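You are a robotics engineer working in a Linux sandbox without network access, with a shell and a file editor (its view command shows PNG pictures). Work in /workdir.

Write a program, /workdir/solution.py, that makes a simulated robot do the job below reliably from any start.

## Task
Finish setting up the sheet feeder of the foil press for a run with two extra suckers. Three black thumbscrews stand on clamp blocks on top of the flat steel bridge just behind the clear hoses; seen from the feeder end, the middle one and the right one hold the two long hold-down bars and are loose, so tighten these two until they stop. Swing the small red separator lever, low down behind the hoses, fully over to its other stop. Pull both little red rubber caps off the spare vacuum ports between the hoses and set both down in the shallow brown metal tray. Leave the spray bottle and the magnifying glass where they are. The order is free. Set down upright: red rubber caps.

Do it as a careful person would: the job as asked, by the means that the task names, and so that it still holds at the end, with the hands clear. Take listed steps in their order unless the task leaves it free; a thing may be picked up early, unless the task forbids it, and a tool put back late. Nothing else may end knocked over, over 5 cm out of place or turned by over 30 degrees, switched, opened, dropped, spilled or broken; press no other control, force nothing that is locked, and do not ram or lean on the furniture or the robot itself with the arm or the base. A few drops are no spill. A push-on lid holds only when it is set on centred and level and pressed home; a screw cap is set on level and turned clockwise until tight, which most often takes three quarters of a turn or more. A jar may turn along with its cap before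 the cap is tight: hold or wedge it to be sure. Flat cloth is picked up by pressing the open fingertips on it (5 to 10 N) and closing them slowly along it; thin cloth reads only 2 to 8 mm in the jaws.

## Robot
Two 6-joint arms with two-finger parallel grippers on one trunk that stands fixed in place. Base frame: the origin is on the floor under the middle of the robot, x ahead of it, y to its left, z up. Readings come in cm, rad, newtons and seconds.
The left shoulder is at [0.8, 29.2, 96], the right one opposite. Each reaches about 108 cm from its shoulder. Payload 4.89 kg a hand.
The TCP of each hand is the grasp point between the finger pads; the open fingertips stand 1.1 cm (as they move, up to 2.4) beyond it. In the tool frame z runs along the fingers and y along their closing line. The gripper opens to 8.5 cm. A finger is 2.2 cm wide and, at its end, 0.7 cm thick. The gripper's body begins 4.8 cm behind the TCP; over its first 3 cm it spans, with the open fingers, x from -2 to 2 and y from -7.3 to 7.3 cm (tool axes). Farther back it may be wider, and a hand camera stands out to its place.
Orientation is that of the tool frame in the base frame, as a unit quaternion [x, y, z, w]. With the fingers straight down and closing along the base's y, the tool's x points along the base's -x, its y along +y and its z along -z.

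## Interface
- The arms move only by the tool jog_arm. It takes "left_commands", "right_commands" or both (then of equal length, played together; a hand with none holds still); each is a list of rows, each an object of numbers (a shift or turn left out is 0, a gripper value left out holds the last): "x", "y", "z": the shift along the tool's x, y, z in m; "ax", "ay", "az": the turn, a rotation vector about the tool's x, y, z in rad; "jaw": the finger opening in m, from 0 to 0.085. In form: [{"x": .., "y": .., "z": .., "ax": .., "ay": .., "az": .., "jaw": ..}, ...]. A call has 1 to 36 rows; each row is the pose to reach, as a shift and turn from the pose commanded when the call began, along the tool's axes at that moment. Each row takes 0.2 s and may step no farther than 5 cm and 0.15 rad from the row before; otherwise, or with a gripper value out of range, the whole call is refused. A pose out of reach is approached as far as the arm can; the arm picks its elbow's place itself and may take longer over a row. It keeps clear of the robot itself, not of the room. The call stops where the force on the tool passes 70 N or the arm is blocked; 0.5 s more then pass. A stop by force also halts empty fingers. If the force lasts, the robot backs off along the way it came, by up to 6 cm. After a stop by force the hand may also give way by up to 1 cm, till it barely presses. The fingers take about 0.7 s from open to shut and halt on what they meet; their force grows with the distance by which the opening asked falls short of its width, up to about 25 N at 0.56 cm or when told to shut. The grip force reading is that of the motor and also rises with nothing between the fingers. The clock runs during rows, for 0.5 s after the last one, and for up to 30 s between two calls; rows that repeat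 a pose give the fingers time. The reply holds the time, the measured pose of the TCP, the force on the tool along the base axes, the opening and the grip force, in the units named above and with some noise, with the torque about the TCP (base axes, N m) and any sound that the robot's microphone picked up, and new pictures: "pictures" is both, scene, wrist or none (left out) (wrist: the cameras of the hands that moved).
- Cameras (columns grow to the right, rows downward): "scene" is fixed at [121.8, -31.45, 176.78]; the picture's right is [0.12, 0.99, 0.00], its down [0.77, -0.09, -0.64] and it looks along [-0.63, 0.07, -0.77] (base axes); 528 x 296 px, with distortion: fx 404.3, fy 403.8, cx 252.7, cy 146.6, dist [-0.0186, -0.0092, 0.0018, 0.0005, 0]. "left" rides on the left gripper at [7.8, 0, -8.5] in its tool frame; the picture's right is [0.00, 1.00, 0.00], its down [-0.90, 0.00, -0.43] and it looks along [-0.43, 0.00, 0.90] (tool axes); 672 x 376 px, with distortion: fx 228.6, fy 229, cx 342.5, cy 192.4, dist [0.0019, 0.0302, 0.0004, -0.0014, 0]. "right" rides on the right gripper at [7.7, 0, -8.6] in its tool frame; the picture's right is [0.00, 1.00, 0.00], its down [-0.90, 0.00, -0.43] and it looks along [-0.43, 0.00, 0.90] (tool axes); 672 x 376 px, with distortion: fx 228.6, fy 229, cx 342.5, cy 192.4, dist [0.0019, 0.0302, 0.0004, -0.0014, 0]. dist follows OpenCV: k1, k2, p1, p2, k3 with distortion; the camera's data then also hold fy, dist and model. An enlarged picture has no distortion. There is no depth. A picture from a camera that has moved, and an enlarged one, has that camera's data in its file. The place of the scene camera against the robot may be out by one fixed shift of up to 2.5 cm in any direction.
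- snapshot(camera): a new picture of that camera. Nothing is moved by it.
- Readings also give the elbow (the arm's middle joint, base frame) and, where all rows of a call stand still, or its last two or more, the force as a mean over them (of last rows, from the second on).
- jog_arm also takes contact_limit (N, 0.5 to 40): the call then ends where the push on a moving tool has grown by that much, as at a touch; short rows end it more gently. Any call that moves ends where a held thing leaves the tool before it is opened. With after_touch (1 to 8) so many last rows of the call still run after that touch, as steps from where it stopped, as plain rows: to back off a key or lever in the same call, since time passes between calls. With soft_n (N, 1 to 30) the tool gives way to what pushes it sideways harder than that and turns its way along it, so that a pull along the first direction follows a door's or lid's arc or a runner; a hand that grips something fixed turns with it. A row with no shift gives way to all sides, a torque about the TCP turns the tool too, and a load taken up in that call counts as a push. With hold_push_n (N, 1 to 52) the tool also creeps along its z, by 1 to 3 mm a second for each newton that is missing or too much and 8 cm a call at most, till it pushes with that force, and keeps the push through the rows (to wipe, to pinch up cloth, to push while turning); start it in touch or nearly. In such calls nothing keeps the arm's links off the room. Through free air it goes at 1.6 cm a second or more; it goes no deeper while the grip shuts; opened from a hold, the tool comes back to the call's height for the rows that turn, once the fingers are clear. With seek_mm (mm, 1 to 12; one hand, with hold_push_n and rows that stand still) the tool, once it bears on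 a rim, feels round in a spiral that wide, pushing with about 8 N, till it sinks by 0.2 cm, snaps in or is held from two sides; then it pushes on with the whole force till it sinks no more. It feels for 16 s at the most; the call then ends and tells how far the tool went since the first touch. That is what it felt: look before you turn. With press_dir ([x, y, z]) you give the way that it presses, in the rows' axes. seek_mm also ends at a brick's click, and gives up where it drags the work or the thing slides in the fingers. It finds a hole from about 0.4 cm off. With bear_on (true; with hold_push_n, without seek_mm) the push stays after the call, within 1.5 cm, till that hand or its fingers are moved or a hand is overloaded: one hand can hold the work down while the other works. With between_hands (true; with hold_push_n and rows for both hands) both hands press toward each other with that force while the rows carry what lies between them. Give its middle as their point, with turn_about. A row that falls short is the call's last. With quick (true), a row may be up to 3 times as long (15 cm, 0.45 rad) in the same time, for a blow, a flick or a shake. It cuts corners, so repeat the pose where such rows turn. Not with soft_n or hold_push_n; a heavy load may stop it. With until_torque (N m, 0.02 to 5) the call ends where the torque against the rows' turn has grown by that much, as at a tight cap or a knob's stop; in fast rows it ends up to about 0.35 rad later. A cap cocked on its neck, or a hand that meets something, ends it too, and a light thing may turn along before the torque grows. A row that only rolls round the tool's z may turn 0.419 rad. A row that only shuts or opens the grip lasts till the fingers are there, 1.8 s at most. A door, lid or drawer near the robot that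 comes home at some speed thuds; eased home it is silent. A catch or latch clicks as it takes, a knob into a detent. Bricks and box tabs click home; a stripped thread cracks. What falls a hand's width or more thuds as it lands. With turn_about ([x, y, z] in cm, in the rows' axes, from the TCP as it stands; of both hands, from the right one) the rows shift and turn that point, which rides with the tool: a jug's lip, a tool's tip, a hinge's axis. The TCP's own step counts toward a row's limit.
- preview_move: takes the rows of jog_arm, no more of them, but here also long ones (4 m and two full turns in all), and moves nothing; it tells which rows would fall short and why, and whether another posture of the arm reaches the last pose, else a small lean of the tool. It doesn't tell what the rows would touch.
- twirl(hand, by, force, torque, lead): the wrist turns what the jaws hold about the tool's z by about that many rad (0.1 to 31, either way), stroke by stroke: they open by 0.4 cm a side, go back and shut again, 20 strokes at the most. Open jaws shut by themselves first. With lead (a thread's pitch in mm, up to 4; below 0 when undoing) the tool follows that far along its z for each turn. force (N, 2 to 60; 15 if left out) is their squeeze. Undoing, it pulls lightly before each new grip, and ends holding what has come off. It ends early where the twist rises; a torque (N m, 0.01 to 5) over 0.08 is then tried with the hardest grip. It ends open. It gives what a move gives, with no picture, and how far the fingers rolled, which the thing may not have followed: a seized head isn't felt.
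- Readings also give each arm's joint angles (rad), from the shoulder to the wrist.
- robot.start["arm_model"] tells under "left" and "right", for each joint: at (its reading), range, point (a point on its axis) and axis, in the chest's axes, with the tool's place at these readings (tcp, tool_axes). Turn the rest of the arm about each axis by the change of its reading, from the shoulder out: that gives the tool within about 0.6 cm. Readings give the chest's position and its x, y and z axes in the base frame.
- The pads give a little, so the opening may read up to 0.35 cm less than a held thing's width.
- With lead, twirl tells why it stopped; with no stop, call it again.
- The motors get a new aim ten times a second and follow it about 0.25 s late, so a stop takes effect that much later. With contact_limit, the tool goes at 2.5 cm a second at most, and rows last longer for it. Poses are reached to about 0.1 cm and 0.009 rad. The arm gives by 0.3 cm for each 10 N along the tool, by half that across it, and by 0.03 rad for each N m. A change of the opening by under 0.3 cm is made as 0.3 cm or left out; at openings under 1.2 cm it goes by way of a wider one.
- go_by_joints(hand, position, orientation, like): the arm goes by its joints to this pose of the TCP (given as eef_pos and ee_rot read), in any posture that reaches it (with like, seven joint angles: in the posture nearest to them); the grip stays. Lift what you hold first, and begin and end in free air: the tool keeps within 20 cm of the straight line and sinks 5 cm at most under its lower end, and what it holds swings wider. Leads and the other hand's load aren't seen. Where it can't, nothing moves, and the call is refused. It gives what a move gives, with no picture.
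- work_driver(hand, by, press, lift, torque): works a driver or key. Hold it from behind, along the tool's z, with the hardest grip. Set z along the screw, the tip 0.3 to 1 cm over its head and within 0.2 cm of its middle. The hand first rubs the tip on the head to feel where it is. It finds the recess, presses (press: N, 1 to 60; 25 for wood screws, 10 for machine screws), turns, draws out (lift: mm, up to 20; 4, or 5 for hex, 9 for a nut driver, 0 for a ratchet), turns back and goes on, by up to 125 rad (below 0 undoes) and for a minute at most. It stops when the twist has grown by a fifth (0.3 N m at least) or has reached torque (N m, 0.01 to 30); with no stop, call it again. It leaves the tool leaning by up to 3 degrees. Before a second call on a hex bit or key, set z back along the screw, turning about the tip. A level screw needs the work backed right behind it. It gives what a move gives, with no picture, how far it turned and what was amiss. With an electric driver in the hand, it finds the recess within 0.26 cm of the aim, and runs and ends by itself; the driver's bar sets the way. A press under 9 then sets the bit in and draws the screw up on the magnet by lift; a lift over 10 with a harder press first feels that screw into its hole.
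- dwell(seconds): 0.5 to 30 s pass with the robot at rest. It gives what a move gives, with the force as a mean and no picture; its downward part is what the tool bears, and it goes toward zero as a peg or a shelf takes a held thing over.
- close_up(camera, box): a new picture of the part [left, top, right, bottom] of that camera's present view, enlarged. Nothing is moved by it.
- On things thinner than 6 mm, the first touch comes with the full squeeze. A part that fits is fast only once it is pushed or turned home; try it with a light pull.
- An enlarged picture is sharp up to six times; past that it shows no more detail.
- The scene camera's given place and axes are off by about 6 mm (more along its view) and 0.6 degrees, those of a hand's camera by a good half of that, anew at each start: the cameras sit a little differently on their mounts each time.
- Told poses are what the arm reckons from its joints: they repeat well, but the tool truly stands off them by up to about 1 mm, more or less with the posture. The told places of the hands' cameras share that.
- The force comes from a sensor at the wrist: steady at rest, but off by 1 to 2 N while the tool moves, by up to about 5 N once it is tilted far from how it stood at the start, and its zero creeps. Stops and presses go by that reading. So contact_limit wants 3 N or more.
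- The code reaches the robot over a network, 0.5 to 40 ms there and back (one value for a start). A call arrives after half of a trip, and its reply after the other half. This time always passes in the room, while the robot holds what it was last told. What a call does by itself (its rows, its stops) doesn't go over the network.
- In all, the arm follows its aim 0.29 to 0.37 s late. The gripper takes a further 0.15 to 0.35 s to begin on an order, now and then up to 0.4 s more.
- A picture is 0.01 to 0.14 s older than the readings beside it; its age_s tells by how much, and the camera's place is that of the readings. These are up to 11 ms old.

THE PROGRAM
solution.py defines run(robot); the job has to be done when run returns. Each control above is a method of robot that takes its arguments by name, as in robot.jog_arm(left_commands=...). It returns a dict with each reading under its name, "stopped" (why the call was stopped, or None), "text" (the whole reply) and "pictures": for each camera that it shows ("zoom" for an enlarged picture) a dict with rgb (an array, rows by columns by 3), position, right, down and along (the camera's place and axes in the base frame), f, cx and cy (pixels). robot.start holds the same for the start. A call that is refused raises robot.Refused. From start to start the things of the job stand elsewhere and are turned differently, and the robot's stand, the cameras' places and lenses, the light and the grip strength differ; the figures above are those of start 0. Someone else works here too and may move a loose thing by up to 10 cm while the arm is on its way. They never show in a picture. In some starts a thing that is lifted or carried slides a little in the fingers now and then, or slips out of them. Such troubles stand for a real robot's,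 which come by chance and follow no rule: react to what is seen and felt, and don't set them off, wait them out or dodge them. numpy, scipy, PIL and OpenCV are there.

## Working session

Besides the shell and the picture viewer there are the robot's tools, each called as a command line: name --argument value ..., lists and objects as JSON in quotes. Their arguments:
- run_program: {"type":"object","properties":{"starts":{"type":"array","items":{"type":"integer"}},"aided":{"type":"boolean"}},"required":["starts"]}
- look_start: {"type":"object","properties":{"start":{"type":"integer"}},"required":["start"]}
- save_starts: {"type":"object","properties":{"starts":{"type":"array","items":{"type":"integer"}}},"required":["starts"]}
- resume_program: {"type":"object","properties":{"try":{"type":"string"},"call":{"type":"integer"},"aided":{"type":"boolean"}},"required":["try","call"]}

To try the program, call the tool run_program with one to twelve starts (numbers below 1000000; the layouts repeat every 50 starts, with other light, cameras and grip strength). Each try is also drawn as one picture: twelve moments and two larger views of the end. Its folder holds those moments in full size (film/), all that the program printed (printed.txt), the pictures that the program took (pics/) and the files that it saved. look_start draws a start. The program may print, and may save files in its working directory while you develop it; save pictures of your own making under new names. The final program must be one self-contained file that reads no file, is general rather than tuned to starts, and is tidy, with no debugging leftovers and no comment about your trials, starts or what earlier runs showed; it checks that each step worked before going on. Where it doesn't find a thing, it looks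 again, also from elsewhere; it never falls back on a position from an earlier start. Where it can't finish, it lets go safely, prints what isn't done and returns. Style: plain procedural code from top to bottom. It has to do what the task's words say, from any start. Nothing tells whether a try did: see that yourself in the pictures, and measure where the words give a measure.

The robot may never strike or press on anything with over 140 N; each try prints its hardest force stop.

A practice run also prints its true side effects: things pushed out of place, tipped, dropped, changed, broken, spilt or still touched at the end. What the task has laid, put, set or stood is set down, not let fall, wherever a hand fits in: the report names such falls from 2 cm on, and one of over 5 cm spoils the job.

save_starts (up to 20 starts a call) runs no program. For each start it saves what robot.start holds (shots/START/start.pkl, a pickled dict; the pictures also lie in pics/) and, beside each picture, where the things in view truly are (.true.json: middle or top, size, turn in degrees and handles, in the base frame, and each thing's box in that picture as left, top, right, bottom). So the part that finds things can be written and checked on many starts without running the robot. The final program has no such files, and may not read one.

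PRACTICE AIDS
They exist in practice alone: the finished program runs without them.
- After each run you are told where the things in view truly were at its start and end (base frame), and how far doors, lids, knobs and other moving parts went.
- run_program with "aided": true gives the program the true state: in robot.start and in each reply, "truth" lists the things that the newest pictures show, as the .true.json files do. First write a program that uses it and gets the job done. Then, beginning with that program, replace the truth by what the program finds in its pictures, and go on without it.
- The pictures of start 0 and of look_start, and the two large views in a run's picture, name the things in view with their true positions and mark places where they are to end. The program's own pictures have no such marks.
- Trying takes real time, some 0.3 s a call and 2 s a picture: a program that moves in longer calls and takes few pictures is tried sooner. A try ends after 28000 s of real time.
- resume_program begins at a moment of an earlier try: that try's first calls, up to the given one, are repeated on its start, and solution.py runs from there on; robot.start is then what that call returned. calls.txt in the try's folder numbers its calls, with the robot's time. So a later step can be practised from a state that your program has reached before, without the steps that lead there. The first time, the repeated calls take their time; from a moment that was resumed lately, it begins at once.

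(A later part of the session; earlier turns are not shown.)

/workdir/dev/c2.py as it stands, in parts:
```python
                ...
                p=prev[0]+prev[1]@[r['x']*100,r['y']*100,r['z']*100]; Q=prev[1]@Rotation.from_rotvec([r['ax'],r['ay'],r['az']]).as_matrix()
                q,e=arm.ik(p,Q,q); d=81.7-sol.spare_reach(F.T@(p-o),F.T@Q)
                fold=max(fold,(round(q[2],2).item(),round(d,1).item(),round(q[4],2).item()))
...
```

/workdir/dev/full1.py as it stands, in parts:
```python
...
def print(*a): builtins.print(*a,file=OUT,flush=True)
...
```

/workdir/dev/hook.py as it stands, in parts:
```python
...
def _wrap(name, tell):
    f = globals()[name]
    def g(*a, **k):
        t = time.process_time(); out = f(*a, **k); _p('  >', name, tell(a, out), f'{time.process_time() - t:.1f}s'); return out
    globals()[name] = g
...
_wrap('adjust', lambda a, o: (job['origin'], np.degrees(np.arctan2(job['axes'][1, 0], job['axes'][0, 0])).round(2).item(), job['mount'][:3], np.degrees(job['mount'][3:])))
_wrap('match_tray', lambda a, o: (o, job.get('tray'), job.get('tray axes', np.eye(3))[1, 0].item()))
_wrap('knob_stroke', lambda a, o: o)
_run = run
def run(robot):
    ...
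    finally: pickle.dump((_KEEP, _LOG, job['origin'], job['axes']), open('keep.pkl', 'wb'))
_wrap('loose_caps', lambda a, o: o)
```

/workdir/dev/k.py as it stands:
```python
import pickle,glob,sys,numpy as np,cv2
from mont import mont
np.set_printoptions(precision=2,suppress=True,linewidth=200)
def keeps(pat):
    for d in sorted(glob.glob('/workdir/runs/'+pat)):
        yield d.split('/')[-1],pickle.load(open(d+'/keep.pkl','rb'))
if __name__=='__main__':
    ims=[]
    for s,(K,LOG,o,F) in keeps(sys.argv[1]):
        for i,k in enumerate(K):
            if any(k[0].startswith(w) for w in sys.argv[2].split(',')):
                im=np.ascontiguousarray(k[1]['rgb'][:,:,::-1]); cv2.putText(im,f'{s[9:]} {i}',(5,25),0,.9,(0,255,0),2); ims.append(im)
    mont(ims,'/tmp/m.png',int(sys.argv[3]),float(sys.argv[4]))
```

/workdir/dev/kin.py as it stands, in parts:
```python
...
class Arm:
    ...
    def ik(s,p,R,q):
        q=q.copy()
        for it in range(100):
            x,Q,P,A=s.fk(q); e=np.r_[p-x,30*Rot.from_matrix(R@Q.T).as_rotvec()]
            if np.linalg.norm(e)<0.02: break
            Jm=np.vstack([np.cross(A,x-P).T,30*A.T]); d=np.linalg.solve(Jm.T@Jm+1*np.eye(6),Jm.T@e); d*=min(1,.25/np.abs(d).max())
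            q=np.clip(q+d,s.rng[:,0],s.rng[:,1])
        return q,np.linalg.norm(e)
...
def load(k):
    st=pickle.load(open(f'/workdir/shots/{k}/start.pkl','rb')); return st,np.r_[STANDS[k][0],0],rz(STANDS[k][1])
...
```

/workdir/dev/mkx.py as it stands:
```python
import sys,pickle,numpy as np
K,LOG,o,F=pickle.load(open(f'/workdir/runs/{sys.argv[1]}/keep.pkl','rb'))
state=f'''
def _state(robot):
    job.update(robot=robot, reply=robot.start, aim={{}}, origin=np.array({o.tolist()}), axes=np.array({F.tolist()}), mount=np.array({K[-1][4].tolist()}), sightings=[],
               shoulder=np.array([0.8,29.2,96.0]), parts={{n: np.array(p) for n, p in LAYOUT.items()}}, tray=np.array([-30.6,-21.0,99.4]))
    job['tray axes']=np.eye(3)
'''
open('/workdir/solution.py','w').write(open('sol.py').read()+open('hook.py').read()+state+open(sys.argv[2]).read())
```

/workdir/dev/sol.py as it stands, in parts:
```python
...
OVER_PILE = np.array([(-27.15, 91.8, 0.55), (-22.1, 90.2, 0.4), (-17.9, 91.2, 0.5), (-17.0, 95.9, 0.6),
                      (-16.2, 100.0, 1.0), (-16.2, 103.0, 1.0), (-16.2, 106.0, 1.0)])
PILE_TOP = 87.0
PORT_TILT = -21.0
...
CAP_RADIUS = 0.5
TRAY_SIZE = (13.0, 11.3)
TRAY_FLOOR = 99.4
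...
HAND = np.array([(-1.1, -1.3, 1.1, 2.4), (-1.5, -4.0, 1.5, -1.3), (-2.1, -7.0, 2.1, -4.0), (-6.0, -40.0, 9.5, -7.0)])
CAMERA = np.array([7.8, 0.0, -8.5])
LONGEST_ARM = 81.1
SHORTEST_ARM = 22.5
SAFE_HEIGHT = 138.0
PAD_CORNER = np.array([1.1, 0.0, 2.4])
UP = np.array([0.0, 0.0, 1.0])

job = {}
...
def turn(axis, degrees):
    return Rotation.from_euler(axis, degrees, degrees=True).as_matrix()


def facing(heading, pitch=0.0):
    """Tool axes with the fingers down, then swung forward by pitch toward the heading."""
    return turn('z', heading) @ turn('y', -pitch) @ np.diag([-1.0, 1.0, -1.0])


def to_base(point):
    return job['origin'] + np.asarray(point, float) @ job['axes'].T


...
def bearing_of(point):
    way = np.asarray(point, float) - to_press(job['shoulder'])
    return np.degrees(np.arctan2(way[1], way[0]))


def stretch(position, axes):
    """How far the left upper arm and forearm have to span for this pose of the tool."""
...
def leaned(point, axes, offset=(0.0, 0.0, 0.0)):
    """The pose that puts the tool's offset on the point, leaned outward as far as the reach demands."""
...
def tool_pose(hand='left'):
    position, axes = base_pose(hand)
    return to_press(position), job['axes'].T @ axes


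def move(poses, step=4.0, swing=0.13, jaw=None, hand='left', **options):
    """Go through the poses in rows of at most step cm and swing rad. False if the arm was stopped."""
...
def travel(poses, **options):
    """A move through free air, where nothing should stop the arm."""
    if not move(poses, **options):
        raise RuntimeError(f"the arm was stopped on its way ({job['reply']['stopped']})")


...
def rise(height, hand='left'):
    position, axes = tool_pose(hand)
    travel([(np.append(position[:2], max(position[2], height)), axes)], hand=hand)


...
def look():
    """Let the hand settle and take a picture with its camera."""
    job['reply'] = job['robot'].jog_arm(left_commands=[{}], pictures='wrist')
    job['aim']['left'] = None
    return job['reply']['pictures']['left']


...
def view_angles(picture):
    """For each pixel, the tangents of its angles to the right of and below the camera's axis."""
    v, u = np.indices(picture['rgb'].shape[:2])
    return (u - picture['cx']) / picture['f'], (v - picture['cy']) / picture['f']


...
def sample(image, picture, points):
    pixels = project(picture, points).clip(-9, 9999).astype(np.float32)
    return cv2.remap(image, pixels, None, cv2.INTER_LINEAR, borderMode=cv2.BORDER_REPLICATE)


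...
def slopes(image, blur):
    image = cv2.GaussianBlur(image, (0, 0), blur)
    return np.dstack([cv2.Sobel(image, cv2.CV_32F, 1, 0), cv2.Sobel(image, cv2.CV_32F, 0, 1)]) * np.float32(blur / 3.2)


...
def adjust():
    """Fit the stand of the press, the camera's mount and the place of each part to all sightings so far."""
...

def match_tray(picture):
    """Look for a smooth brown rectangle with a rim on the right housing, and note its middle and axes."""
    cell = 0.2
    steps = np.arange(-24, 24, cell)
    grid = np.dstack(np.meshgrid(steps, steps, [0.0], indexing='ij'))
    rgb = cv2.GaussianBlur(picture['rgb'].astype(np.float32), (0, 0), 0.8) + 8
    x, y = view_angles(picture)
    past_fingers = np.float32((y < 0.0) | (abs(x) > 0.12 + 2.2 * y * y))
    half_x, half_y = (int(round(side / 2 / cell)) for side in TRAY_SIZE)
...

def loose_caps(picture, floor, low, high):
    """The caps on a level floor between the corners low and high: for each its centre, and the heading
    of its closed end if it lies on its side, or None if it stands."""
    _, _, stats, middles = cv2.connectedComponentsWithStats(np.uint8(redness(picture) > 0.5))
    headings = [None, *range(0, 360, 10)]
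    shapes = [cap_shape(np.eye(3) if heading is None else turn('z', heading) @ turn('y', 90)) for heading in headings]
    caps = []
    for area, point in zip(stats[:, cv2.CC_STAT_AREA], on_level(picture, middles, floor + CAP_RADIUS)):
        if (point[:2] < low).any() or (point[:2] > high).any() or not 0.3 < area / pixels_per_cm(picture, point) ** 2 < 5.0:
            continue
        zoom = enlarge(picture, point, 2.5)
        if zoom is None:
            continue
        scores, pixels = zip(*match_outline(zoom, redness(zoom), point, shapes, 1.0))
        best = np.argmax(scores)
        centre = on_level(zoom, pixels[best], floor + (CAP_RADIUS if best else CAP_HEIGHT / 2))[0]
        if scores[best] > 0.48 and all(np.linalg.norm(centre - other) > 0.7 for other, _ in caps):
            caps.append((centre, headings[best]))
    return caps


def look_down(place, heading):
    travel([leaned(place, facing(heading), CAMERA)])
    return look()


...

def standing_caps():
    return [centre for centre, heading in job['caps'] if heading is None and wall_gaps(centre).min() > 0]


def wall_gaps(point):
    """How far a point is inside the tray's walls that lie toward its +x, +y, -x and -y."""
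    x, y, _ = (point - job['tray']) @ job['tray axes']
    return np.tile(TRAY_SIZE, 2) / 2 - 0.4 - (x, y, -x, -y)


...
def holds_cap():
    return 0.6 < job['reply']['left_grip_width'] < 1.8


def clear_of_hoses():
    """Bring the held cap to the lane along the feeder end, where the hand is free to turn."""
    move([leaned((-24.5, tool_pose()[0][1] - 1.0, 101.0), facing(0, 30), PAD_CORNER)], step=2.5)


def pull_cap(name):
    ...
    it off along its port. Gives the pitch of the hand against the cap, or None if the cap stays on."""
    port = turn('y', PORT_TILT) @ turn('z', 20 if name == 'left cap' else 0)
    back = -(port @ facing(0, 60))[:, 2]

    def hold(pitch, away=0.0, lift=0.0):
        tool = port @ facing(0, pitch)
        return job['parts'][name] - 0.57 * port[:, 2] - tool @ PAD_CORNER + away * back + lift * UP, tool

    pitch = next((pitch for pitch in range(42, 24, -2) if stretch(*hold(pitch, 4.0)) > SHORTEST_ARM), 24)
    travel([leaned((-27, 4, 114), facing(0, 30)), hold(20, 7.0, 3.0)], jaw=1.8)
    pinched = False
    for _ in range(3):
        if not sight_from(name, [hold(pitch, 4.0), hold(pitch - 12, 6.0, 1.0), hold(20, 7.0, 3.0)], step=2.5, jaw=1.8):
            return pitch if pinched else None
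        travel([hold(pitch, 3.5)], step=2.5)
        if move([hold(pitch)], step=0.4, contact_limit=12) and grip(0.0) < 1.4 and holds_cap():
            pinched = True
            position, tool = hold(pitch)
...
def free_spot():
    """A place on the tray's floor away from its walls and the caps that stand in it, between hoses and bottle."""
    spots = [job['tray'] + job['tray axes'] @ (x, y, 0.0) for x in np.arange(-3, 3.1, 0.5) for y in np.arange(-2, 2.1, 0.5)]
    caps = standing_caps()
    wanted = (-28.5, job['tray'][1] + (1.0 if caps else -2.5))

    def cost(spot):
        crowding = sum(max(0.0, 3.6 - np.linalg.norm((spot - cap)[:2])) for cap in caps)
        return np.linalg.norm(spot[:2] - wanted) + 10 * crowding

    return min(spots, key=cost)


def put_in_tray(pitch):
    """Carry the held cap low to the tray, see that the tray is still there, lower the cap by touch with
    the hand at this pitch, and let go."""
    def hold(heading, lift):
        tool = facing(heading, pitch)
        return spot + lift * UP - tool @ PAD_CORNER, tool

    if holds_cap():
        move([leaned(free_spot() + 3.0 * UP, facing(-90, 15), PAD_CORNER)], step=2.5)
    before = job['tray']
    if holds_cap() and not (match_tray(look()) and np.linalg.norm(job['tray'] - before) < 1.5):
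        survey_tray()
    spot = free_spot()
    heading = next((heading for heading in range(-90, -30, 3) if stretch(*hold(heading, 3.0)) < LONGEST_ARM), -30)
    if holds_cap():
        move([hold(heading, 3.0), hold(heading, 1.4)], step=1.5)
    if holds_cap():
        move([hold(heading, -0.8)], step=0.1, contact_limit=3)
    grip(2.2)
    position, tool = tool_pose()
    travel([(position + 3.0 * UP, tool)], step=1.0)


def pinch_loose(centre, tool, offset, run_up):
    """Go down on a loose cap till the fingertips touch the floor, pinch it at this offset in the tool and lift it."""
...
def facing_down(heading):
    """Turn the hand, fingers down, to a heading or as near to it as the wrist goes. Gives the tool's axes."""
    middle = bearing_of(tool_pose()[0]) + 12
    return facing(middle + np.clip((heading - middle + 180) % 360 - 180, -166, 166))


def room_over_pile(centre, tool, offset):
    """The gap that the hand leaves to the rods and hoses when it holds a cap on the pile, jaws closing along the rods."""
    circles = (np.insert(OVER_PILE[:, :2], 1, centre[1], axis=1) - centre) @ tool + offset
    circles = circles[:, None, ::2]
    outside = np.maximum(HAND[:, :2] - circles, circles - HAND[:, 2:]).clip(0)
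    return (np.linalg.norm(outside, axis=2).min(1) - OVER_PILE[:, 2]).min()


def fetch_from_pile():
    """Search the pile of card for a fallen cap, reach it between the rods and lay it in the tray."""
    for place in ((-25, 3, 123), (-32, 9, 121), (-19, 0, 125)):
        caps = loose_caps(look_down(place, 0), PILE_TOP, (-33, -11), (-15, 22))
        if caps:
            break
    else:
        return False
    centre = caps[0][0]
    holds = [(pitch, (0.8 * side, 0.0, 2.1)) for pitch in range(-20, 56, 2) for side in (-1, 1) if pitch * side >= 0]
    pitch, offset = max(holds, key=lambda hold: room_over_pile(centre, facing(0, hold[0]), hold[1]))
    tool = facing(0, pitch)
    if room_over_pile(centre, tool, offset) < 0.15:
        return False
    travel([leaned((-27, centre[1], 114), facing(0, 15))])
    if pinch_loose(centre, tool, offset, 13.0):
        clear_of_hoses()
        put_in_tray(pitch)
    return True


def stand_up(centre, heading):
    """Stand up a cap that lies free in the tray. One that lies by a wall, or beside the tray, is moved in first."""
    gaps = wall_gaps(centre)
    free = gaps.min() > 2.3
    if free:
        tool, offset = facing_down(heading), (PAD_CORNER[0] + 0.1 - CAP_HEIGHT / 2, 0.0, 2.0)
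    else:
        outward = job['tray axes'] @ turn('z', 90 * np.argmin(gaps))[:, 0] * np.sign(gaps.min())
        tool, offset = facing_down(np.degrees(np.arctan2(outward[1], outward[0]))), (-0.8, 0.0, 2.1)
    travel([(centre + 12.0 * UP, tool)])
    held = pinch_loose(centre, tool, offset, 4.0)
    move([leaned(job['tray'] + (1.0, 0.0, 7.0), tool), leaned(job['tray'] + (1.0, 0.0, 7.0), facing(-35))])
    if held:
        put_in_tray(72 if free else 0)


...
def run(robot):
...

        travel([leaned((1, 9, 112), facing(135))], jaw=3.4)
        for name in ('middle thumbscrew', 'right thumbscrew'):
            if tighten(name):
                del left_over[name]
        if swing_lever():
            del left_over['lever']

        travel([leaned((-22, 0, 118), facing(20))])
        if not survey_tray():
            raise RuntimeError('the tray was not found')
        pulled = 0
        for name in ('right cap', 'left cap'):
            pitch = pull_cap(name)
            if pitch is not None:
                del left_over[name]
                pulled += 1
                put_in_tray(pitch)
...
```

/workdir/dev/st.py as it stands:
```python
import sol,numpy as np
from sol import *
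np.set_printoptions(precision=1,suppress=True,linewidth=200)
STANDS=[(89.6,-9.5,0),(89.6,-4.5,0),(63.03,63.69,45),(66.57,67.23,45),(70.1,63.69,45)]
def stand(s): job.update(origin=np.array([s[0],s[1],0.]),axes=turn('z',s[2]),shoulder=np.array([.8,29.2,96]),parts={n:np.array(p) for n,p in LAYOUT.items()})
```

```bash
cd /workdir/dev; sed -i 's/np.array(\[.8,29.2,96\])/np.array([6.,42,96])/' st.py c2.py; sed -i 's/np.array(\[0.8,29.2,96.0\])/np.array([6.,42,96])/' mkx.py; sed -i 's/d=81.7-sol.spare_reach(/d=sol.stretch(/' c2.py; python - <<'E'
from st import *
import pickle
from kin import Arm
arm=Arm(pickle.load(open('/workdir/shots/1/start.pkl','rb')),'left')
print(arm.pt,np.degrees(arm.rng))
for s in STANDS:
    stand(s); print(s, bearing_of((-30.6,-21.5,99)), bearing_of((-24,5,99)))
    def q3(P,R): return arm.ik(to_base(P),job['axes']@R,arm.at)[0][2].round(2)
    for name in ('right cap','left cap'):
        port = turn('y', PORT_TILT) @ turn('z', 20 if name == 'left cap' else 0); back = -(port @ facing(0, 60))[:, 2]
        def hold(pitch, away=0.0, lift=0.0):
            tool = port @ facing(0, pitch)
            return job['parts'][name] - 0.57 * port[:, 2] - tool @ PAD_CORNER + away * back + lift * UP, tool
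        print(' ',name,np.array([stretch(*hold(42,a)) for a in (0,4,7)]),[float(q3(*hold(42,a))) for a in (0,4,7)])
    for h,p in((-45,0),(0,0),(45,0),(45,-10),(60,-10)):
        out=[]
        for place in ((-30,-21,122),(-26,-15,128),(-34,-13,126),(-21,-19,130)):
            P,R=leaned(place,facing(h,p),CAMERA); out.append(np.degrees(Rotation.from_matrix(R@facing(h,p).T).magnitude()))
        print('   ',h,p,np.array(out))
E
grep -h "robot's body" ../runs/013_*/log.txt | head -1 | cut -c100-
```

```text
[[  6.   42.   96. ]
 [ 13.5  30.4  96. ]
 [  0.9  37.8 138. ]
 [ 32.1  58.2 150.1]
 [ 39.1  47.5 150.1]
 [ 47.4  53.  140.1]] [[-170.  170.]
 [ -95.  112.]
 [   2.  164.]
 [ -66.  273.]
 [-170.  170.]
 [-175.  175.]]
(89.6, -9.5, 0) -54.01932243138169 -37.96140255918974
  right cap [58.6 55.8 53.9] [1.54, 1.64, 1.7]
  left cap [57.5 55.6 54.3] [1.58, 1.65, 1.69]
    -45 0 [59.  62.  34.5 69.5]
    0 0 [47.  51.5 24.5 69.5]
    45 0 [24.5 30.   7.  64. ]
    45 -10 [24.  30.   5.  69.5]
    60 -10 [14. 20.  0. 53.]
(89.6, -4.5, 0) -52.066729716401085 -34.84983130272006
  right cap [55.2 52.3 50.2] [1.66, 1.75, 1.82]
  left cap [54.3 52.2 50.8] [1.69, 1.76, 1.8]
    -45 0 [43.5 48.  22.5 69.5]
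    0 0 [33.  39.  13.5 69.5]
    45 0 [13.5 20.   0.  44.5]
    45 -10 [12.5 20.   0.  47.5]
    60 -10 [ 3.5 10.5  0.  34.5]
(63.03, 63.69, 45) -61.66980146062662 -32.26424402768036
  right cap [19.  16.6 15.1] [2.68, 2.74, 2.78]
  left cap [18.4 16.9 16.2] [2.69, 2.73, 2.75]
    -45 0 [0. 0. 0. 0.]
    0 0 [0. 0. 0. 0.]
    45 0 [0. 0. 0. 0.]
    45 -10 [0. 0. 0. 0.]
    60 -10 [0. 0. 0. 0.]
(66.57, 67.23, 45) -57.104709709728034 -28.595363248870193
  right cap [22.9 20.  18.1] [2.58, 2.65, 2.7]
  left cap [22.4 20.4 19.3] [2.59, 2.64, 2.67]
    -45 0 [0. 0. 0. 0.]
    0 0 [0. 0. 0. 0.]
    45 0 [0. 0. 0. 0.]
    45 -10 [0. 0. 0. 0.]
    60 -10 [0. 0. 0. 0.]
(70.1, 63.69, 45) -59.720493790301774 -34.27739113913812
  right cap [26.5 24.  22.3] [2.49, 2.55, 2.59]
  left cap [25.7 24.1 23.1] [2.51, 2.55, 2.57]
    -45 0 [0. 0. 0. 0.]
    0 0 [0. 0. 0. 0.]
    45 0 [0. 0. 0. 0.]
    45 -10 [0. 0. 0. 0.]
    60 -10 [0. 0. 0. 0.]
```

```bash
cd /workdir/dev; python - <<'E'
s=open('sol.py').read()
def rep(a,b):
    global s
    assert s.count(a)==1,(s.count(a),a); s=s.replace(a,b)
def between(a,b,new):
    global s
    i=s.index(a); j=s.index(b,i); s=s[:i]+new+s[j:]
rep("SHORTEST_ARM = 22.5","SHORTEST_ARM = 15.8")
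rep("SAFE_HEIGHT = 138.0\n","SAFE_HEIGHT = 138.0\nLANE = -24.6\n")
between("def match_tray(picture):","def loose_caps(",'''def match_tray(picture, around, reach, yaws):
    """The best fit of a smooth brown rectangle with a rim near a place on the right housing: score, yaw, middle."""
    cell = 0.2
    half_x, half_y = (int(round(side / 2 / cell)) for side in TRAY_SIZE)
    steps = np.arange(-reach - 9, reach + 9, cell)
    grid = np.dstack(np.meshgrid(steps, steps, [0.0], indexing='ij'))
    rgb = cv2.GaussianBlur(picture['rgb'].astype(np.float32), (0, 0), 0.8) + 8
    x, y = view_angles(picture)
    past_fingers = np.float32((y < 0.0) | (abs(x) > 0.12 + 2.2 * y * y))

    def mean_over(values, box):
        return cv2.blur(values * seen, box) / np.maximum(cv2.blur(seen, box), 0.35)

    found = []
    for yaw in yaws:
        points = grid @ turn('z', yaw).T + (*around[:2], TRAY_FLOOR + 0.8)
        flat, seen = sample(rgb, picture, points), sample(past_fingers, picture, points)
        edges = np.abs(slopes(np.log(flat.mean(2)), 1.0))
        edges /= np.linalg.norm(edges, axis=2, keepdims=True) + 0.15
        across = edges[..., 1] - edges[..., 0]
        ends = ndimage.maximum_filter1d(mean_over(across, (2 * half_y - 5, 1)), 3, 0)
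        sides = ndimage.maximum_filter1d(mean_over(-across, (1, 2 * half_x - 5)), 3, 1)
        rims = np.array([np.roll(ends, half_x, 0), np.roll(ends, -half_x, 0), np.roll(sides, half_y, 1), np.roll(sides, -half_y, 1)])
        brown = np.clip((flat[..., 0] - flat[..., 2]) / flat.mean(2) / 0.05, -1, 1)
        scores = (rims.mean(0) + rims.min(0)) / 2 + mean_over(0.2 * brown - edges.sum(2), (2 * half_y - 14, 2 * half_x - 14))
        scores[np.linalg.norm(grid, axis=2) > reach] = 0
        _, score, _, (column, row) = cv2.minMaxLoc(scores)
        found.append((score, yaw, np.append(points[row, column, :2], TRAY_FLOOR)))
    return max(found, key=lambda entry: entry[0])


''')
between("def look_down(","def standing_caps(",'''def go_over_pile():
    """Take the hand up to a place over the feeder end from which it turns either way."""
    rise(109)
    travel([leaned((-26, -3, 114), facing(0, 10))])


def look_down(place):
    travel([leaned(place, facing(75, -10), CAMERA)])
    return look()


def survey_tray():
    """Find the tray on the right housing, and the caps in and beside it, from straight above."""
    go_over_pile()
    for place in ((-30, -21, 122), (-27, -17, 127), (-34, -15, 125), (-22, -18, 124)):
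        picture = look_down(place)
        score, yaw, middle = match_tray(picture, (-26, -22), 15.0, range(-88, 92, 4))
        if score > 0.52:
            job['tray'], job['tray yaw'] = middle, yaw
            if np.linalg.norm(middle[:2] - place[:2]) > 3.0:
                picture = look_down((max(middle[0], -31), middle[1], 123))
            job['caps'] = loose_caps(picture, TRAY_FLOOR, (-40, -29), (-13, -14))
            return True
    return False


''')
rep("(point - job['tray']) @ job['tray axes']","(point - job['tray']) @ turn('z', job['tray yaw'])")
rep("job['tray'] + job['tray axes'] @ (x, y, 0.0) for x in np.arange(-3, 3.1, 0.5) for y in np.arange(-2, 2.1, 0.5)]",
    "job['tray'] + turn('z', job['tray yaw']) @ (x / 2, y / 2, 0.0) for x in range(-6, 7) for y in range(-4, 5)]")
rep("move([leaned((-24.5, tool_pose()[0][1] - 1.0, 101.0), facing(0, 30), PAD_CORNER)], step=2.5)",
    "move([leaned((LANE, tool_pose()[0][1] - 1.0, 101.0), facing(0, 30), PAD_CORNER)], step=2.5)\n    if holds_cap():\n        move([leaned((LANE, -9.0, 101.8), facing(-45, 25), PAD_CORNER)], step=2.5)")
rep("range(42, 24, -2) if stretch(*hold(pitch, 4.0)) > SHORTEST_ARM), 24)","range(42, 28, -2) if stretch(*hold(pitch, 4.0)) > SHORTEST_ARM), 28)")
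rep("    travel([leaned((-27, 4, 114), facing(0, 30)), hold(20, 7.0, 3.0)], jaw=1.8)","    go_over_pile()\n    travel([hold(20, 7.0, 3.0)], jaw=1.8)")
between("    before = job['tray']\n","    spot = free_spot()","    if holds_cap() and match_tray(look(), job['tray'], 1.0, [job['tray yaw']])[0] < 0.4:\n        survey_tray()\n        go_over_pile()\n        move([leaned(free_spot() + 6.0 * UP, facing(-90, 15), PAD_CORNER)], step=2.5)\n")
between("    for place in ((-25, 3, 123)","        if caps:","    go_over_pile()\n    for place in ((LANE, 3, 124), (-32, 6, 122), (-20, 0, 127)):\n        caps = loose_caps(look_down(place), PILE_TOP, (-33, -11), (-15, 22))\n")
rep("for pitch in range(-20, 56, 2)","for pitch in range(-20, 36, 2)")
rep("travel([leaned((-27, centre[1], 114), facing(0, 15))])","travel([leaned((-27, centre[1], 114), facing(0, 10))])")
between("        outward = job['tray axes']","    held = pinch_loose",'''        outward = job['tray yaw'] + 90 * np.argmin(gaps) + (0 if gaps.min() > 0 else 180)
        tool, offset = facing_down(outward), (-0.8, 0.0, 2.1)
    travel([leaned(centre + 13.0 * UP, facing(-45)), leaned(centre + 10.0 * UP, tool)])
    tool = leaned(centre + 3.0 * UP, tool, offset)[1]
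''')
rep("held = pinch_loose(centre, tool, offset, 4.0)","held = pinch_loose(centre, tool, offset, 3.0)")
rep("        travel([leaned((-22, 0, 118), facing(20))])\n","        travel([leaned((-22, 0, 118), facing(45))])\n")
open('sol.py','w').write(s)
h=open('hook.py').read()
h=h.replace("_wrap('match_tray', lambda a, o: (o, job.get('tray'), job.get('tray axes', np.eye(3))[1, 0].item()))","_wrap('match_tray', lambda a, o: (a[2], round(o[0], 2), o[1], o[2]))")
h=h.replace("_wrap('knob_stroke', lambda a, o: o)","_wrap('knob_stroke', lambda a, o: o)\n_wrap('loose_caps', lambda a, o: o)") if "_wrap('loose_caps'" not in h else h
open('hook.py','w').write(h)
m=open('mkx.py').read().replace("job['tray axes']=np.eye(3)","job['tray yaw']=0; job['caps']=[]\ndef adjust(): pass").replace("-30.6,-21.0,99.4","-30.6,-21.4,99.4")
open('mkx.py','w').write(m)
E
python - <<'E'
from k import *
from st import *
for pat in ('013_*','015_*','016_*'):
  for s,(K,LOG,o,F) in keeps(pat):
    out=[]
    for k in K:
        if k[0].startswith(('look/set_cap','look/put_in')):
            job.update(origin=k[2],axes=k[3],mount=k[4]); b=match_tray(k[1],(-30.6,-21.4),1.0,[0])
            w=max(match_tray(k[1],(-30.6+dx,-21.4+dy),1.0,[0])[0] for dx in (-8,-5,-2.5,0,2.5,5,8) for dy in (-5,-2.5,0,2.5,5) if dx or dy)
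            out.append(f'{b[0]:.2f}/{w:.2f}')
    print(s,*out)
stand(STANDS[0])
for x in np.arange(-33,-16,0.5):
    centre=np.array([x,0,87.5]); holds = [(pitch, (0.8 * side, 0.0, 2.1)) for pitch in range(-20, 36, 2) for side in (-1, 1) if pitch * side >= 0]
    p,o=max(holds, key=lambda hold: room_over_pile(centre, facing(0, hold[0]), hold[1])); print(x,p,o[0],round(room_over_pile(centre,facing(0,p),o),2),end=' | ')
E
```

```text
013_start1020 0.57/0.07 0.59/0.00
013_start1073 0.70/0.16 0.69/0.14
013_start501 0.50/0.04 0.47/0.00
013_start552 0.53/0.00 0.56/0.00
013_start606 0.70/0.13 0.72/0.14
013_start657 0.00/0.04 0.56/0.00
013_start708 0.53/0.06 0.49/0.00
013_start761 0.00/0.04 0.58/0.00
013_start812 0.53/0.02 0.54/0.00
013_start864 0.00/0.04 0.66/0.03
013_start915 0.52/0.06 0.56/0.00
013_start968 0.58/0.07 0.55/0.00
015_start657 0.38/0.02
016_start1100
016_start1154 0.52/0.01 0.57/0.08
016_start1206 0.60/0.04
016_start1259
016_start1311 0.55/0.00 0.39/0.08
016_start1367 0.42/0.00 0.40/0.06
016_start1422 0.40/0.00
016_start1475 0.54/0.00 0.54/0.09
-33.0 34 0.8 4.8 | -32.5 34 0.8 4.39 | -32.0 34 0.8 3.98 | -31.5 34 0.8 3.56 | -31.0 34 0.8 3.15 | -30.5 34 0.8 2.73 | -30.0 34 0.8 2.3 | -29.5 34 0.8 1.8 | -29.0 34 0.8 1.3 | -28.5 34 0.8 0.81 | -28.0 34 0.8 0.32 | -27.5 34 0.8 -0.15 | -27.0 -14 -0.8 -0.55 | -26.5 -12 -0.8 -0.55 | -26.0 0 0.8 -0.1 | -25.5 0 0.8 0.4 | -25.0 2 0.8 0.66 | -24.5 10 0.8 0.53 | -24.0 -2 -0.8 0.45 | -23.5 0 -0.8 0.59 | -23.0 0 -0.8 0.2 | -22.5 0 -0.8 -0.3 | -22.0 0 -0.8 -0.4 | -21.5 12 0.8 -0.4 | -21.0 14 0.8 -0.29 | -20.5 18 0.8 -0.06 | -20.0 20 0.8 -0.02 | -19.5 24 0.8 0.18 | -19.0 28 0.8 0.27 | -18.5 34 0.8 0.15 | -18.0 34 0.8 -0.25 | -17.5 30 0.8 -0.5 | -17.0 32 0.8 -0.5 | -16.5 34 0.8 -0.56 | 
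```

```bash
cd /workdir/dev; cat > ed.py <<'E'
class Ed:
    def __init__(s,f='sol.py'): s.f=f; s.s=open(f).read()
    def rep(s,a,b):
        assert s.s.count(a)==1,(s.s.count(a),a); s.s=s.s.replace(a,b)
    def between(s,a,b,new):
        assert s.s.count(a)==1,(s.s.count(a),a); i=s.s.index(a); j=s.s.index(b,i); s.s=s.s[:i]+new+s.s[j:]
    def save(s): open(s.f,'w').write(s.s)
E
python - <<'E'
from ed import Ed
e=Ed()
e.rep("[0] < 0.4:","[0] < 0.28:")
e.between("HAND = np.array(","CAMERA =","""HAND = np.array([(-1.1, -1.3, 1.1, 2.4), (-1.4, -3.0, 1.4, -1.3), (-1.7, -4.8, 1.7, -3.0), (-2.1, -7.0, 2.1, -4.8),
                 (-6.0, -11.5, 9.5, -7.0), (-4.2, -30.0, 4.2, -11.5)])
""")
e.between("def room_over_pile(","def fetch_from_pile(",'''def hold_on_pile(centre):
    """The pinch, with the jaws closing along the rods, that best gets the pads over a cap on the pile and keeps
    the hand off rods and hoses. Gives the smaller of these two margins, the pitch and the cap's offset in the tool."""
    holds = []
    for pitch in range(-14, 36, 2):
        sin, cos = np.sin(np.radians(pitch)), np.cos(np.radians(pitch))
        for x in np.arange(-1.5, 1.6, 0.1):
            offset = np.array([x, 0.0, PAD_CORNER[2] - (CAP_RADIUS - 0.1 - PAD_CORNER[0] * abs(sin) + x * sin) / cos])
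            circles = (np.insert(OVER_PILE[:, :2], 1, centre[1], axis=1) - centre) @ facing(0, pitch) + offset
            outside = np.maximum(HAND[:, :2] - circles[:, None, ::2], circles[:, None, ::2] - HAND[:, 2:]).clip(0)
            room = (np.linalg.norm(outside, axis=2).min(1) - OVER_PILE[:, 2]).min()
            holds.append((min(room, (PAD_CORNER - abs(offset))[::2].min() + 0.35), pitch, offset))
    return max(holds, key=lambda hold: hold[0])


''')
e.between("    holds = [(pitch, (0.8 * side","    travel([leaned((-27, centre[1]","""    margin, pitch, offset = hold_on_pile(np.append(centre[:2], PILE_TOP + CAP_RADIUS))
    if margin < -0.2:
        return False
""")
e.rep("    centre = caps[0][0]\n    margin, pitch, offset = hold_on_pile(np.append(centre[:2], PILE_TOP + CAP_RADIUS))","    centre = np.append(caps[0][0][:2], PILE_TOP + CAP_RADIUS)\n    margin, pitch, offset = hold_on_pile(centre)")
e.rep("if pinch_loose(centre, tool, offset, 13.0):","if pinch_loose(centre, facing(0, pitch), offset, 13.0):")
e.rep("step=2.5, jaw=2.3)","step=2.5, jaw=2.5)")
e.rep("tool_pose()[0] + 0.15 * UP","tool_pose()[0] + 0.1 * UP")
e.save()
E
python - <<'E'
from st import *
stand(STANDS[0])
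for x in np.arange(-30,-16,0.5):
    m,p,o=hold_on_pile(np.array([x,0,87.5])); print(x,round(m,2),p,o[::2],end=' | ')
E
cat sol.py hook.py > ../solution.py
```

```text
-30.0 0.75 0 [-0.7  2. ] | -29.5 0.75 0 [-0.7  2. ] | -29.0 0.69 2 [-0.7  2.1] | -28.5 0.63 32 [0.8 2.1] | -28.0 0.53 34 [0.7 2.2] | -27.5 0.36 34 [0.4 2.4] | -27.0 0.16 34 [0.1 2.6] | -26.5 0.35 -8 [1.1 2.3] | -26.0 0.54 -6 [0.9 2.2] | -25.5 0.65 -2 [0.8 2.1] | -25.0 0.7 -2 [0.4 2.1] | -24.5 0.72 -2 [-0.1  2. ] | -24.0 0.73 -2 [-0.6  2. ] | -23.5 0.67 2 [-0.7  2.1] | -23.0 0.54 6 [-0.9  2.2] | -22.5 0.36 10 [-1.   2.4] | -22.0 0.19 14 [-1.2  2.6] | -21.5 0.05 16 [-1.4  2.7] | -21.0 -0.05 18 [1.4 1.9] | -20.5 0.05 22 [1.4 1.8] | -20.0 0.22 24 [1.2 1.9] | -19.5 0.35 26 [1. 2.] | -19.0 0.4 26 [0.6 2.2] | -18.5 0.37 30 [0.4 2.3] | -18.0 0.25 32 [0.2 2.5] | -17.5 0.09 34 [0.  2.7] | -17.0 -0.08 34 [-0.2  2.8] | -16.5 -0.24 32 [-0.6  3. ] | 
```

run_program --starts '[1100,1206,1422,1259]'

```text
start 1100: the program ran to its end; ended at 241 s after 140 calls; force stops 0; side effects: none; picture: runs/017_start1100/film.png
truly, at the start (base frame, cm): near left bar thumbscrew middle [89.6, 1.0, 96.8], turned to 60.0 degrees (shut 0.0, open 120.0); red separator lever middle [81.0, -10.5, 92.6], turned to 0.0 degrees (shut 0.0, open 40.0); near right bar thumbscrew middle [89.6, -9.5, 96.9], turned to 60.0 degrees (shut 0.0, open 120.0); right red port cap middle [74.0, -4.8, 98.2], turned -91.0 degrees; shallow parts tray top [59.0, -31.0, 99.4], turned -90.0 degrees; left red port cap middle [74.0, 2.4, 98.2], turned -91.0 degrees; spray bottle middle [43.6, -45.5, 101.5], turned 5.0 degrees; magnifying glass middle [44.0, -62.0, 88.9], turned -85.0 degrees; shallow parts tray middle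 [59.0, -31.0, 99.7], turned -90.0 degrees; spray bottle trigger middle [40.0, -45.8, 110.5], turned to -0.0 degrees (shut 0.0, open 20.0); right sucker hose middle [75.6, -12.9, 101.6]; main vacuum hose middle [78.9, -24.5, 101.3]; middle sucker hose middle [75.7, -2.3, 102.2]; air blast knob middle [80.0, -37.9, 94.2], turned to 0.0 degrees (shut -120.0, open 120.0); ruler middle [68.0, -45.0, 88.1], turned -1.0 degrees; blank cream card middle [69.4, -4.0, 87.0], its own corners [[58.9, 10.9, 87.0], [58.9, -18.8, 87.0], [79.9, -18.8, 87.0], [79.9, 10.9, 87.0]], 100% lying open
truly, at the end (base frame, cm): near left bar thumbscrew middle [89.6, 1.0, 96.8], turned to -0.0 degrees (shut 0.0, open 120.0); red separator lever middle [81.9, -10.5, 92.2], turned to 40.0 degrees (shut 0.0, open 40.0); near right bar thumbscrew middle [89.6, -9.5, 96.9], turned to -0.0 degrees (shut 0.0, open 120.0); right red port cap middle [60.8, -33.4, 100.2], turned -179.0 degrees; shallow parts tray top [59.0, -31.0, 99.4], turned -90.0 degrees; left red port cap middle [60.7, -29.8, 100.2], turned 161.0 degrees; spray bottle middle [43.6, -45.5, 101.5], turned 5.0 degrees; magnifying glass middle [44.0, -62.0, 88.9], turned -85.0 degrees; shallow parts tray middle [59.0, -31.0, 99.7], turned -90.0 degrees; spray bottle trigger middle [40.0, -45.8, 110.5], turned to -0.0 degrees (shut 0.0, open 20.0); main vacuum hose middle [78.9, -24.5, 101.3]; right sucker hose middle [75.6, -12.9, 101.6]; middle sucker hose middle [75.7, -2.3, 102.2]; air blast knob middle [80.0, -37.9, 94.2], turned to 0.0 degrees (shut -120.0, open 120.0); sheet gap knob middle [89.0, -26.2, 97.3], turned to 0.0 degrees (shut 0.0, open 180.0); ruler middle [68.0, -45.0, 88.1], turned -1.0 degrees
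truly, parts that move: near left bar thumbscrew turns from 0 (shut) to 120 (open) degrees: 60 at the start, -0 to 60 on the way, -0 at the end; red separator lever turns from 0 (shut) to 40 (open) degrees: 0 at the start, 0 to 40 on the way, 40 at the end; near right bar thumbscrew turns from 0 (shut) to 120 (open) degrees: 60 at the start, -0 to 60.1 on the way, -0 at the end; spray bottle trigger turns from 0 (shut) to 20 (open) degrees: -0 at the start, -0 to -0 on the way, -0 at the end; air blast knob turns from -120 (shut) to 120 (open) degrees: 0 at the start, 0 to 0 on the way, 0 at the end; sucker carriage slides from 0 (shut) to 50 (open) mm: -0 at the start, -0 to -0 on the way, -0 at the end; sucker bar slides from 0 (shut) to 8 (open) mm: -0.2 at the start, -0.2 to -0.2 on the way, -0.2 at the end; pile table slides from 0 (shut) to -100 (open) mm: -0 at the start, -0 to -0 on the way, -0 at the end
All done.

start 1206: the program ran to its end; ended at 234 s after 139 calls; force stops 0; side effects: none; picture: runs/017_start1206/film.png
truly, at the start (base frame, cm): near left bar thumbscrew middle [62.7, 71.1, 96.8], turned to 60.0 degrees (shut 0.0, open 120.0); red separator lever middle [64.7, 56.9, 92.6], turned to 0.0 degrees (shut 0.0, open 40.0); near right bar thumbscrew middle [70.1, 63.7, 96.9], turned to 60.0 degrees (shut 0.0, open 120.0); right red port cap middle [55.7, 56.1, 98.2], turned -46.0 degrees; shallow parts tray top [63.6, 26.9, 99.4], turned -45.0 degrees; left red port cap middle [50.7, 61.1, 98.2], turned -46.0 degrees; spray bottle middle [61.6, 6.6, 101.5], turned 15.0 degrees; magnifying glass middle [75.0, -5.7, 88.9], turned -40.0 degrees; spray bottle trigger middle [58.0, 5.6, 110.5], turned to -0.0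 degrees (shut 0.0, open 20.0); middle sucker hose middle [55.1, 59.0, 102.2]; right sucker hose middle [62.5, 51.4, 101.6]; left sucker hose middle [48.2, 66.0, 101.2]; main vacuum hose middle [73.1, 45.6, 101.3]; grey sensor cable middle [47.1, 75.2, 99.1]; shallow parts tray middle [63.6, 26.9, 99.7], turned -45.0 degrees; sucker carriage middle [55.6, 57.9, 90.2], slid to -0.0 (shut 0.0, open 5.0)
truly, at the end (base frame, cm): near left bar thumbscrew middle [62.7, 71.1, 96.8], turned to 0.0 degrees (shut 0.0, open 120.0); red separator lever middle [65.4, 57.6, 92.2], turned to 40.0 degrees (shut 0.0, open 40.0); near right bar thumbscrew middle [70.1, 63.7, 96.9], turned to 0.0 degrees (shut 0.0, open 120.0); right red port cap middle [66.8, 26.6, 100.2], turned -135.0 degrees; shallow parts tray top [63.6, 26.9, 99.4], turned -45.0 degrees; left red port cap middle [64.1, 29.1, 100.2], turned -155.0 degrees; spray bottle middle [61.6, 6.6, 101.5], turned 15.0 degrees; magnifying glass middle [75.0, -5.7, 88.9], turned -40.0 degrees; shallow parts tray middle [63.7, 26.9, 99.7], turned -45.0 degrees; main vacuum hose middle [73.1, 45.6, 101.3]; right sucker hose middle [62.5, 51.4, 101.6]; spray bottle trigger middle [58.0, 5.6, 110.5], turned to -0.0 degrees (shut 0.0, open 20.0); middle sucker hose middle [55.1, 59.0, 102.2]; air blast knob middle [83.3, 36.9, 94.2], turned to 0.0 degrees (shut -120.0, open 120.0); sheet gap knob middle [81.5, 51.5, 97.3], turned to 0.0 degrees (shut 0.0, open 180.0); left sucker hose middle [48.2, 66.0, 101.2]
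truly, parts that move: near left bar thumbscrew turns from 0 (shut) to 120 (open) degrees: 60 at the start, -0 to 60 on the way, 0 at the end; red separator lever turns from 0 (shut) to 40 (open) degrees: 0 at the start, 0 to 40 on the way, 40 at the end; near right bar thumbscrew turns from 0 (shut) to 120 (open) degrees: 60 at the start, -0 to 60 on the way, 0 at the end; spray bottle trigger turns from 0 (shut) to 20 (open) degrees: -0 at the start, -0 to -0 on the way, -0 at the end; sucker carriage slides from 0 (shut) to 50 (open) mm: -0 at the start, -0 to -0 on the way, -0 at the end; sucker bar slides from 0 (shut) to 8 (open) mm: -0.2 at the start, -0.2 to -0.2 on the way, -0.2 at the end; pile table slides from 0 (shut) to -100 (open) mm: -0 at the start, -0 to -0 on the way, -0 at the end; middle strap thumbscrew turns from 0 (shut) to 120 (open) degrees: 0 at the start, 0 to 0 on the way, 0 at the end
All done.

start 1422: the program ran to its end; ended at 231 s after 136 calls; force stops 0; side effects: none; picture: runs/017_start1422/film.png
truly, at the start (base frame, cm): near left bar thumbscrew middle [55.6, 71.1, 96.8], turned to 60.0 degrees (shut 0.0, open 120.0); red separator lever middle [57.6, 56.9, 92.6], turned to 0.0 degrees (shut 0.0, open 40.0); near right bar thumbscrew middle [63.0, 63.7, 96.9], turned to 60.0 degrees (shut 0.0, open 120.0); right red port cap middle [48.6, 56.1, 98.2], turned -46.0 degrees; shallow parts tray top [56.6, 26.9, 99.4], turned -45.0 degrees; left red port cap middle [43.6, 61.1, 98.2], turned -46.0 degrees; spray bottle middle [55.3, 7.1, 101.5], turned -117.0 degrees; magnifying glass middle [67.2, -3.0, 88.9], turned -41.0 degrees; middle sucker hose middle [48.0, 59.0, 102.2]; right sucker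 hose middle [55.5, 51.4, 101.6]; spray bottle trigger middle [57.0, 10.4, 110.5], turned to -0.0 degrees (shut 0.0, open 20.0); left sucker hose middle [41.1, 66.0, 101.2]; main vacuum hose middle [66.0, 45.6, 101.3]; sucker carriage middle [48.5, 57.9, 90.2], slid to -0.0 (shut 0.0, open 5.0); sucker bar middle [49.2, 56.6, 89.8], slid to -0.02 (shut 0.0, open 0.8); shallow parts tray middle [56.6, 26.9, 99.7], turned -45.0 degrees
truly, at the end (base frame, cm): near left bar thumbscrew middle [55.6, 71.1, 96.8], turned to -0.0 degrees (shut 0.0, open 120.0); red separator lever middle [58.3, 57.6, 92.2], turned to 40.0 degrees (shut 0.0, open 40.0); near right bar thumbscrew middle [63.0, 63.7, 96.9], turned to -0.0 degrees (shut 0.0, open 120.0); right red port cap middle [59.6, 26.8, 100.2], turned -135.0 degrees; shallow parts tray top [56.6, 26.9, 99.4], turned -45.0 degrees; left red port cap middle [56.6, 29.0, 100.2], turned -154.0 degrees; spray bottle middle [55.3, 7.1, 101.5], turned -117.0 degrees; magnifying glass middle [67.2, -3.0, 88.9], turned -41.0 degrees; shallow parts tray middle [56.6, 26.9, 99.7], turned -45.0 degrees; spray bottle trigger middle [57.0, 10.4, 110.5], turned to -0.0 degrees (shut 0.0, open 20.0); main vacuum hose middle [66.0, 45.6, 101.3]; right sucker hose middle [55.5, 51.4, 101.6]; middle sucker hose middle [48.0, 59.0, 102.2]; air blast knob middle [76.3, 36.9, 94.2], turned to 0.0 degrees (shut -120.0, open 120.0); sheet gap knob middle [74.4, 51.5, 97.3], turned to 0.0 degrees (shut 0.0, open 180.0); left sucker hose middle [41.1, 66.0, 101.2]
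truly, parts that move: near left bar thumbscrew turns from 0 (shut) to 120 (open) degrees: 60 at the start, -0 to 60 on the way, -0 at the end; red separator lever turns from 0 (shut) to 40 (open) degrees: 0 at the start, 0 to 40 on the way, 40 at the end; near right bar thumbscrew turns from 0 (shut) to 120 (open) degrees: 60 at the start, -0 to 60.1 on the way, -0 at the end; spray bottle trigger turns from 0 (shut) to 20 (open) degrees: -0 at the start, -0 to -0 on the way, -0 at the end; sucker carriage slides from 0 (shut) to 50 (open) mm: -0 at the start, -0 to -0 on the way, -0 at the end; sucker bar slides from 0 (shut) to 8 (open) mm: -0.2 at the start, -0.2 to -0.2 on the way, -0.2 at the end; pile table slides from 0 (shut) to -100 (open) mm: -0 at the start, -0 to -0 on the way, -0 at the end; middle strap thumbscrew turns from 0 (shut) to 120 (open) degrees: 0 at the start, 0 to 0 on the way, 0 at the end
All done.

start 1259: the program ran to its end; ended at 230 s after 136 calls; force stops 0; side effects: none; picture: runs/017_start1259/film.png
truly, at the start (base frame, cm): near left bar thumbscrew middle [89.6, 6.0, 96.8], turned to 60.0 degrees (shut 0.0, open 120.0); red separator lever middle [81.0, -5.5, 92.6], turned to 0.0 degrees (shut 0.0, open 40.0); near right bar thumbscrew middle [89.6, -4.5, 96.9], turned to 60.0 degrees (shut 0.0, open 120.0); right red port cap middle [74.0, 0.2, 98.2], turned -91.0 degrees; shallow parts tray top [59.0, -26.0, 99.4], turned -90.0 degrees; left red port cap middle [74.0, 7.4, 98.2], turned -91.0 degrees; spray bottle middle [42.3, -49.3, 101.5], turned 168.0 degrees; magnifying glass middle [43.9, -64.2, 88.9], turned -87.0 degrees; shallow parts tray middle [59.0, -26.0, 99.7], turned -90.0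 degrees; spray bottle trigger middle [45.9, -50.0, 110.5], turned to -0.0 degrees (shut 0.0, open 20.0); main vacuum hose middle [78.9, -19.5, 101.3]; right sucker hose middle [75.6, -7.9, 101.6]; ruler middle [68.0, -40.0, 88.1], turned -1.0 degrees; air blast knob middle [80.0, -32.9, 94.2], turned to 0.0 degrees (shut -120.0, open 120.0); middle sucker hose middle [75.7, 2.7, 102.2]
truly, at the end (base frame, cm): near left bar thumbscrew middle [89.6, 6.0, 96.8], turned to -0.0 degrees (shut 0.0, open 120.0); red separator lever middle [81.9, -5.5, 92.2], turned to 40.0 degrees (shut 0.0, open 40.0); near right bar thumbscrew middle [89.6, -4.5, 96.9], turned to -0.0 degrees (shut 0.0, open 120.0); right red port cap middle [61.1, -28.2, 100.2], turned 180.0 degrees; shallow parts tray top [59.0, -26.0, 99.4], turned -90.0 degrees; left red port cap middle [61.5, -24.7, 100.2], turned 163.0 degrees; spray bottle middle [42.3, -49.3, 101.5], turned 168.0 degrees; magnifying glass middle [43.9, -64.2, 88.9], turned -87.0 degrees; shallow parts tray middle [59.0, -26.0, 99.7], turned -90.0 degrees; main vacuum hose middle [78.9, -19.5, 101.3]; right sucker hose middle [75.6, -7.9, 101.6]; spray bottle trigger middle [45.9, -50.0, 110.5], turned to -0.0 degrees (shut 0.0, open 20.0); middle sucker hose middle [75.7, 2.7, 102.2]; air blast knob middle [80.0, -32.9, 94.2], turned to 0.0 degrees (shut -120.0, open 120.0); sheet gap knob middle [89.0, -21.2, 97.3], turned to 0.0 degrees (shut 0.0, open 180.0); left sucker hose middle [75.7, 12.6, 101.2]
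truly, parts that move: near left bar thumbscrew turns from 0 (shut) to 120 (open) degrees: 60 at the start, -0 to 60.1 on the way, -0 at the end; red separator lever turns from 0 (shut) to 40 (open) degrees: 0 at the start, 0 to 40 on the way, 40 at the end; near right bar thumbscrew turns from 0 (shut) to 120 (open) degrees: 60 at the start, -0 to 60.2 on the way, -0 at the end; spray bottle trigger turns from 0 (shut) to 20 (open) degrees: -0 at the start, -0 to -0 on the way, -0 at the end; air blast knob turns from -120 (shut) to 120 (open) degrees: 0 at the start, 0 to 0 on the way, 0 at the end; sucker carriage slides from 0 (shut) to 50 (open) mm: -0 at the start, -0 to -0 on the way, -0 at the end; sucker bar slides from 0 (shut) to 8 (open) mm: -0.2 at the start, -0.2 to -0.2 on the way, -0.2 at the end; middle strap thumbscrew turns from 0 (shut) to 120 (open) degrees: 0 at the start, 0 to 0 on the way, 0 at the end
All done.
```

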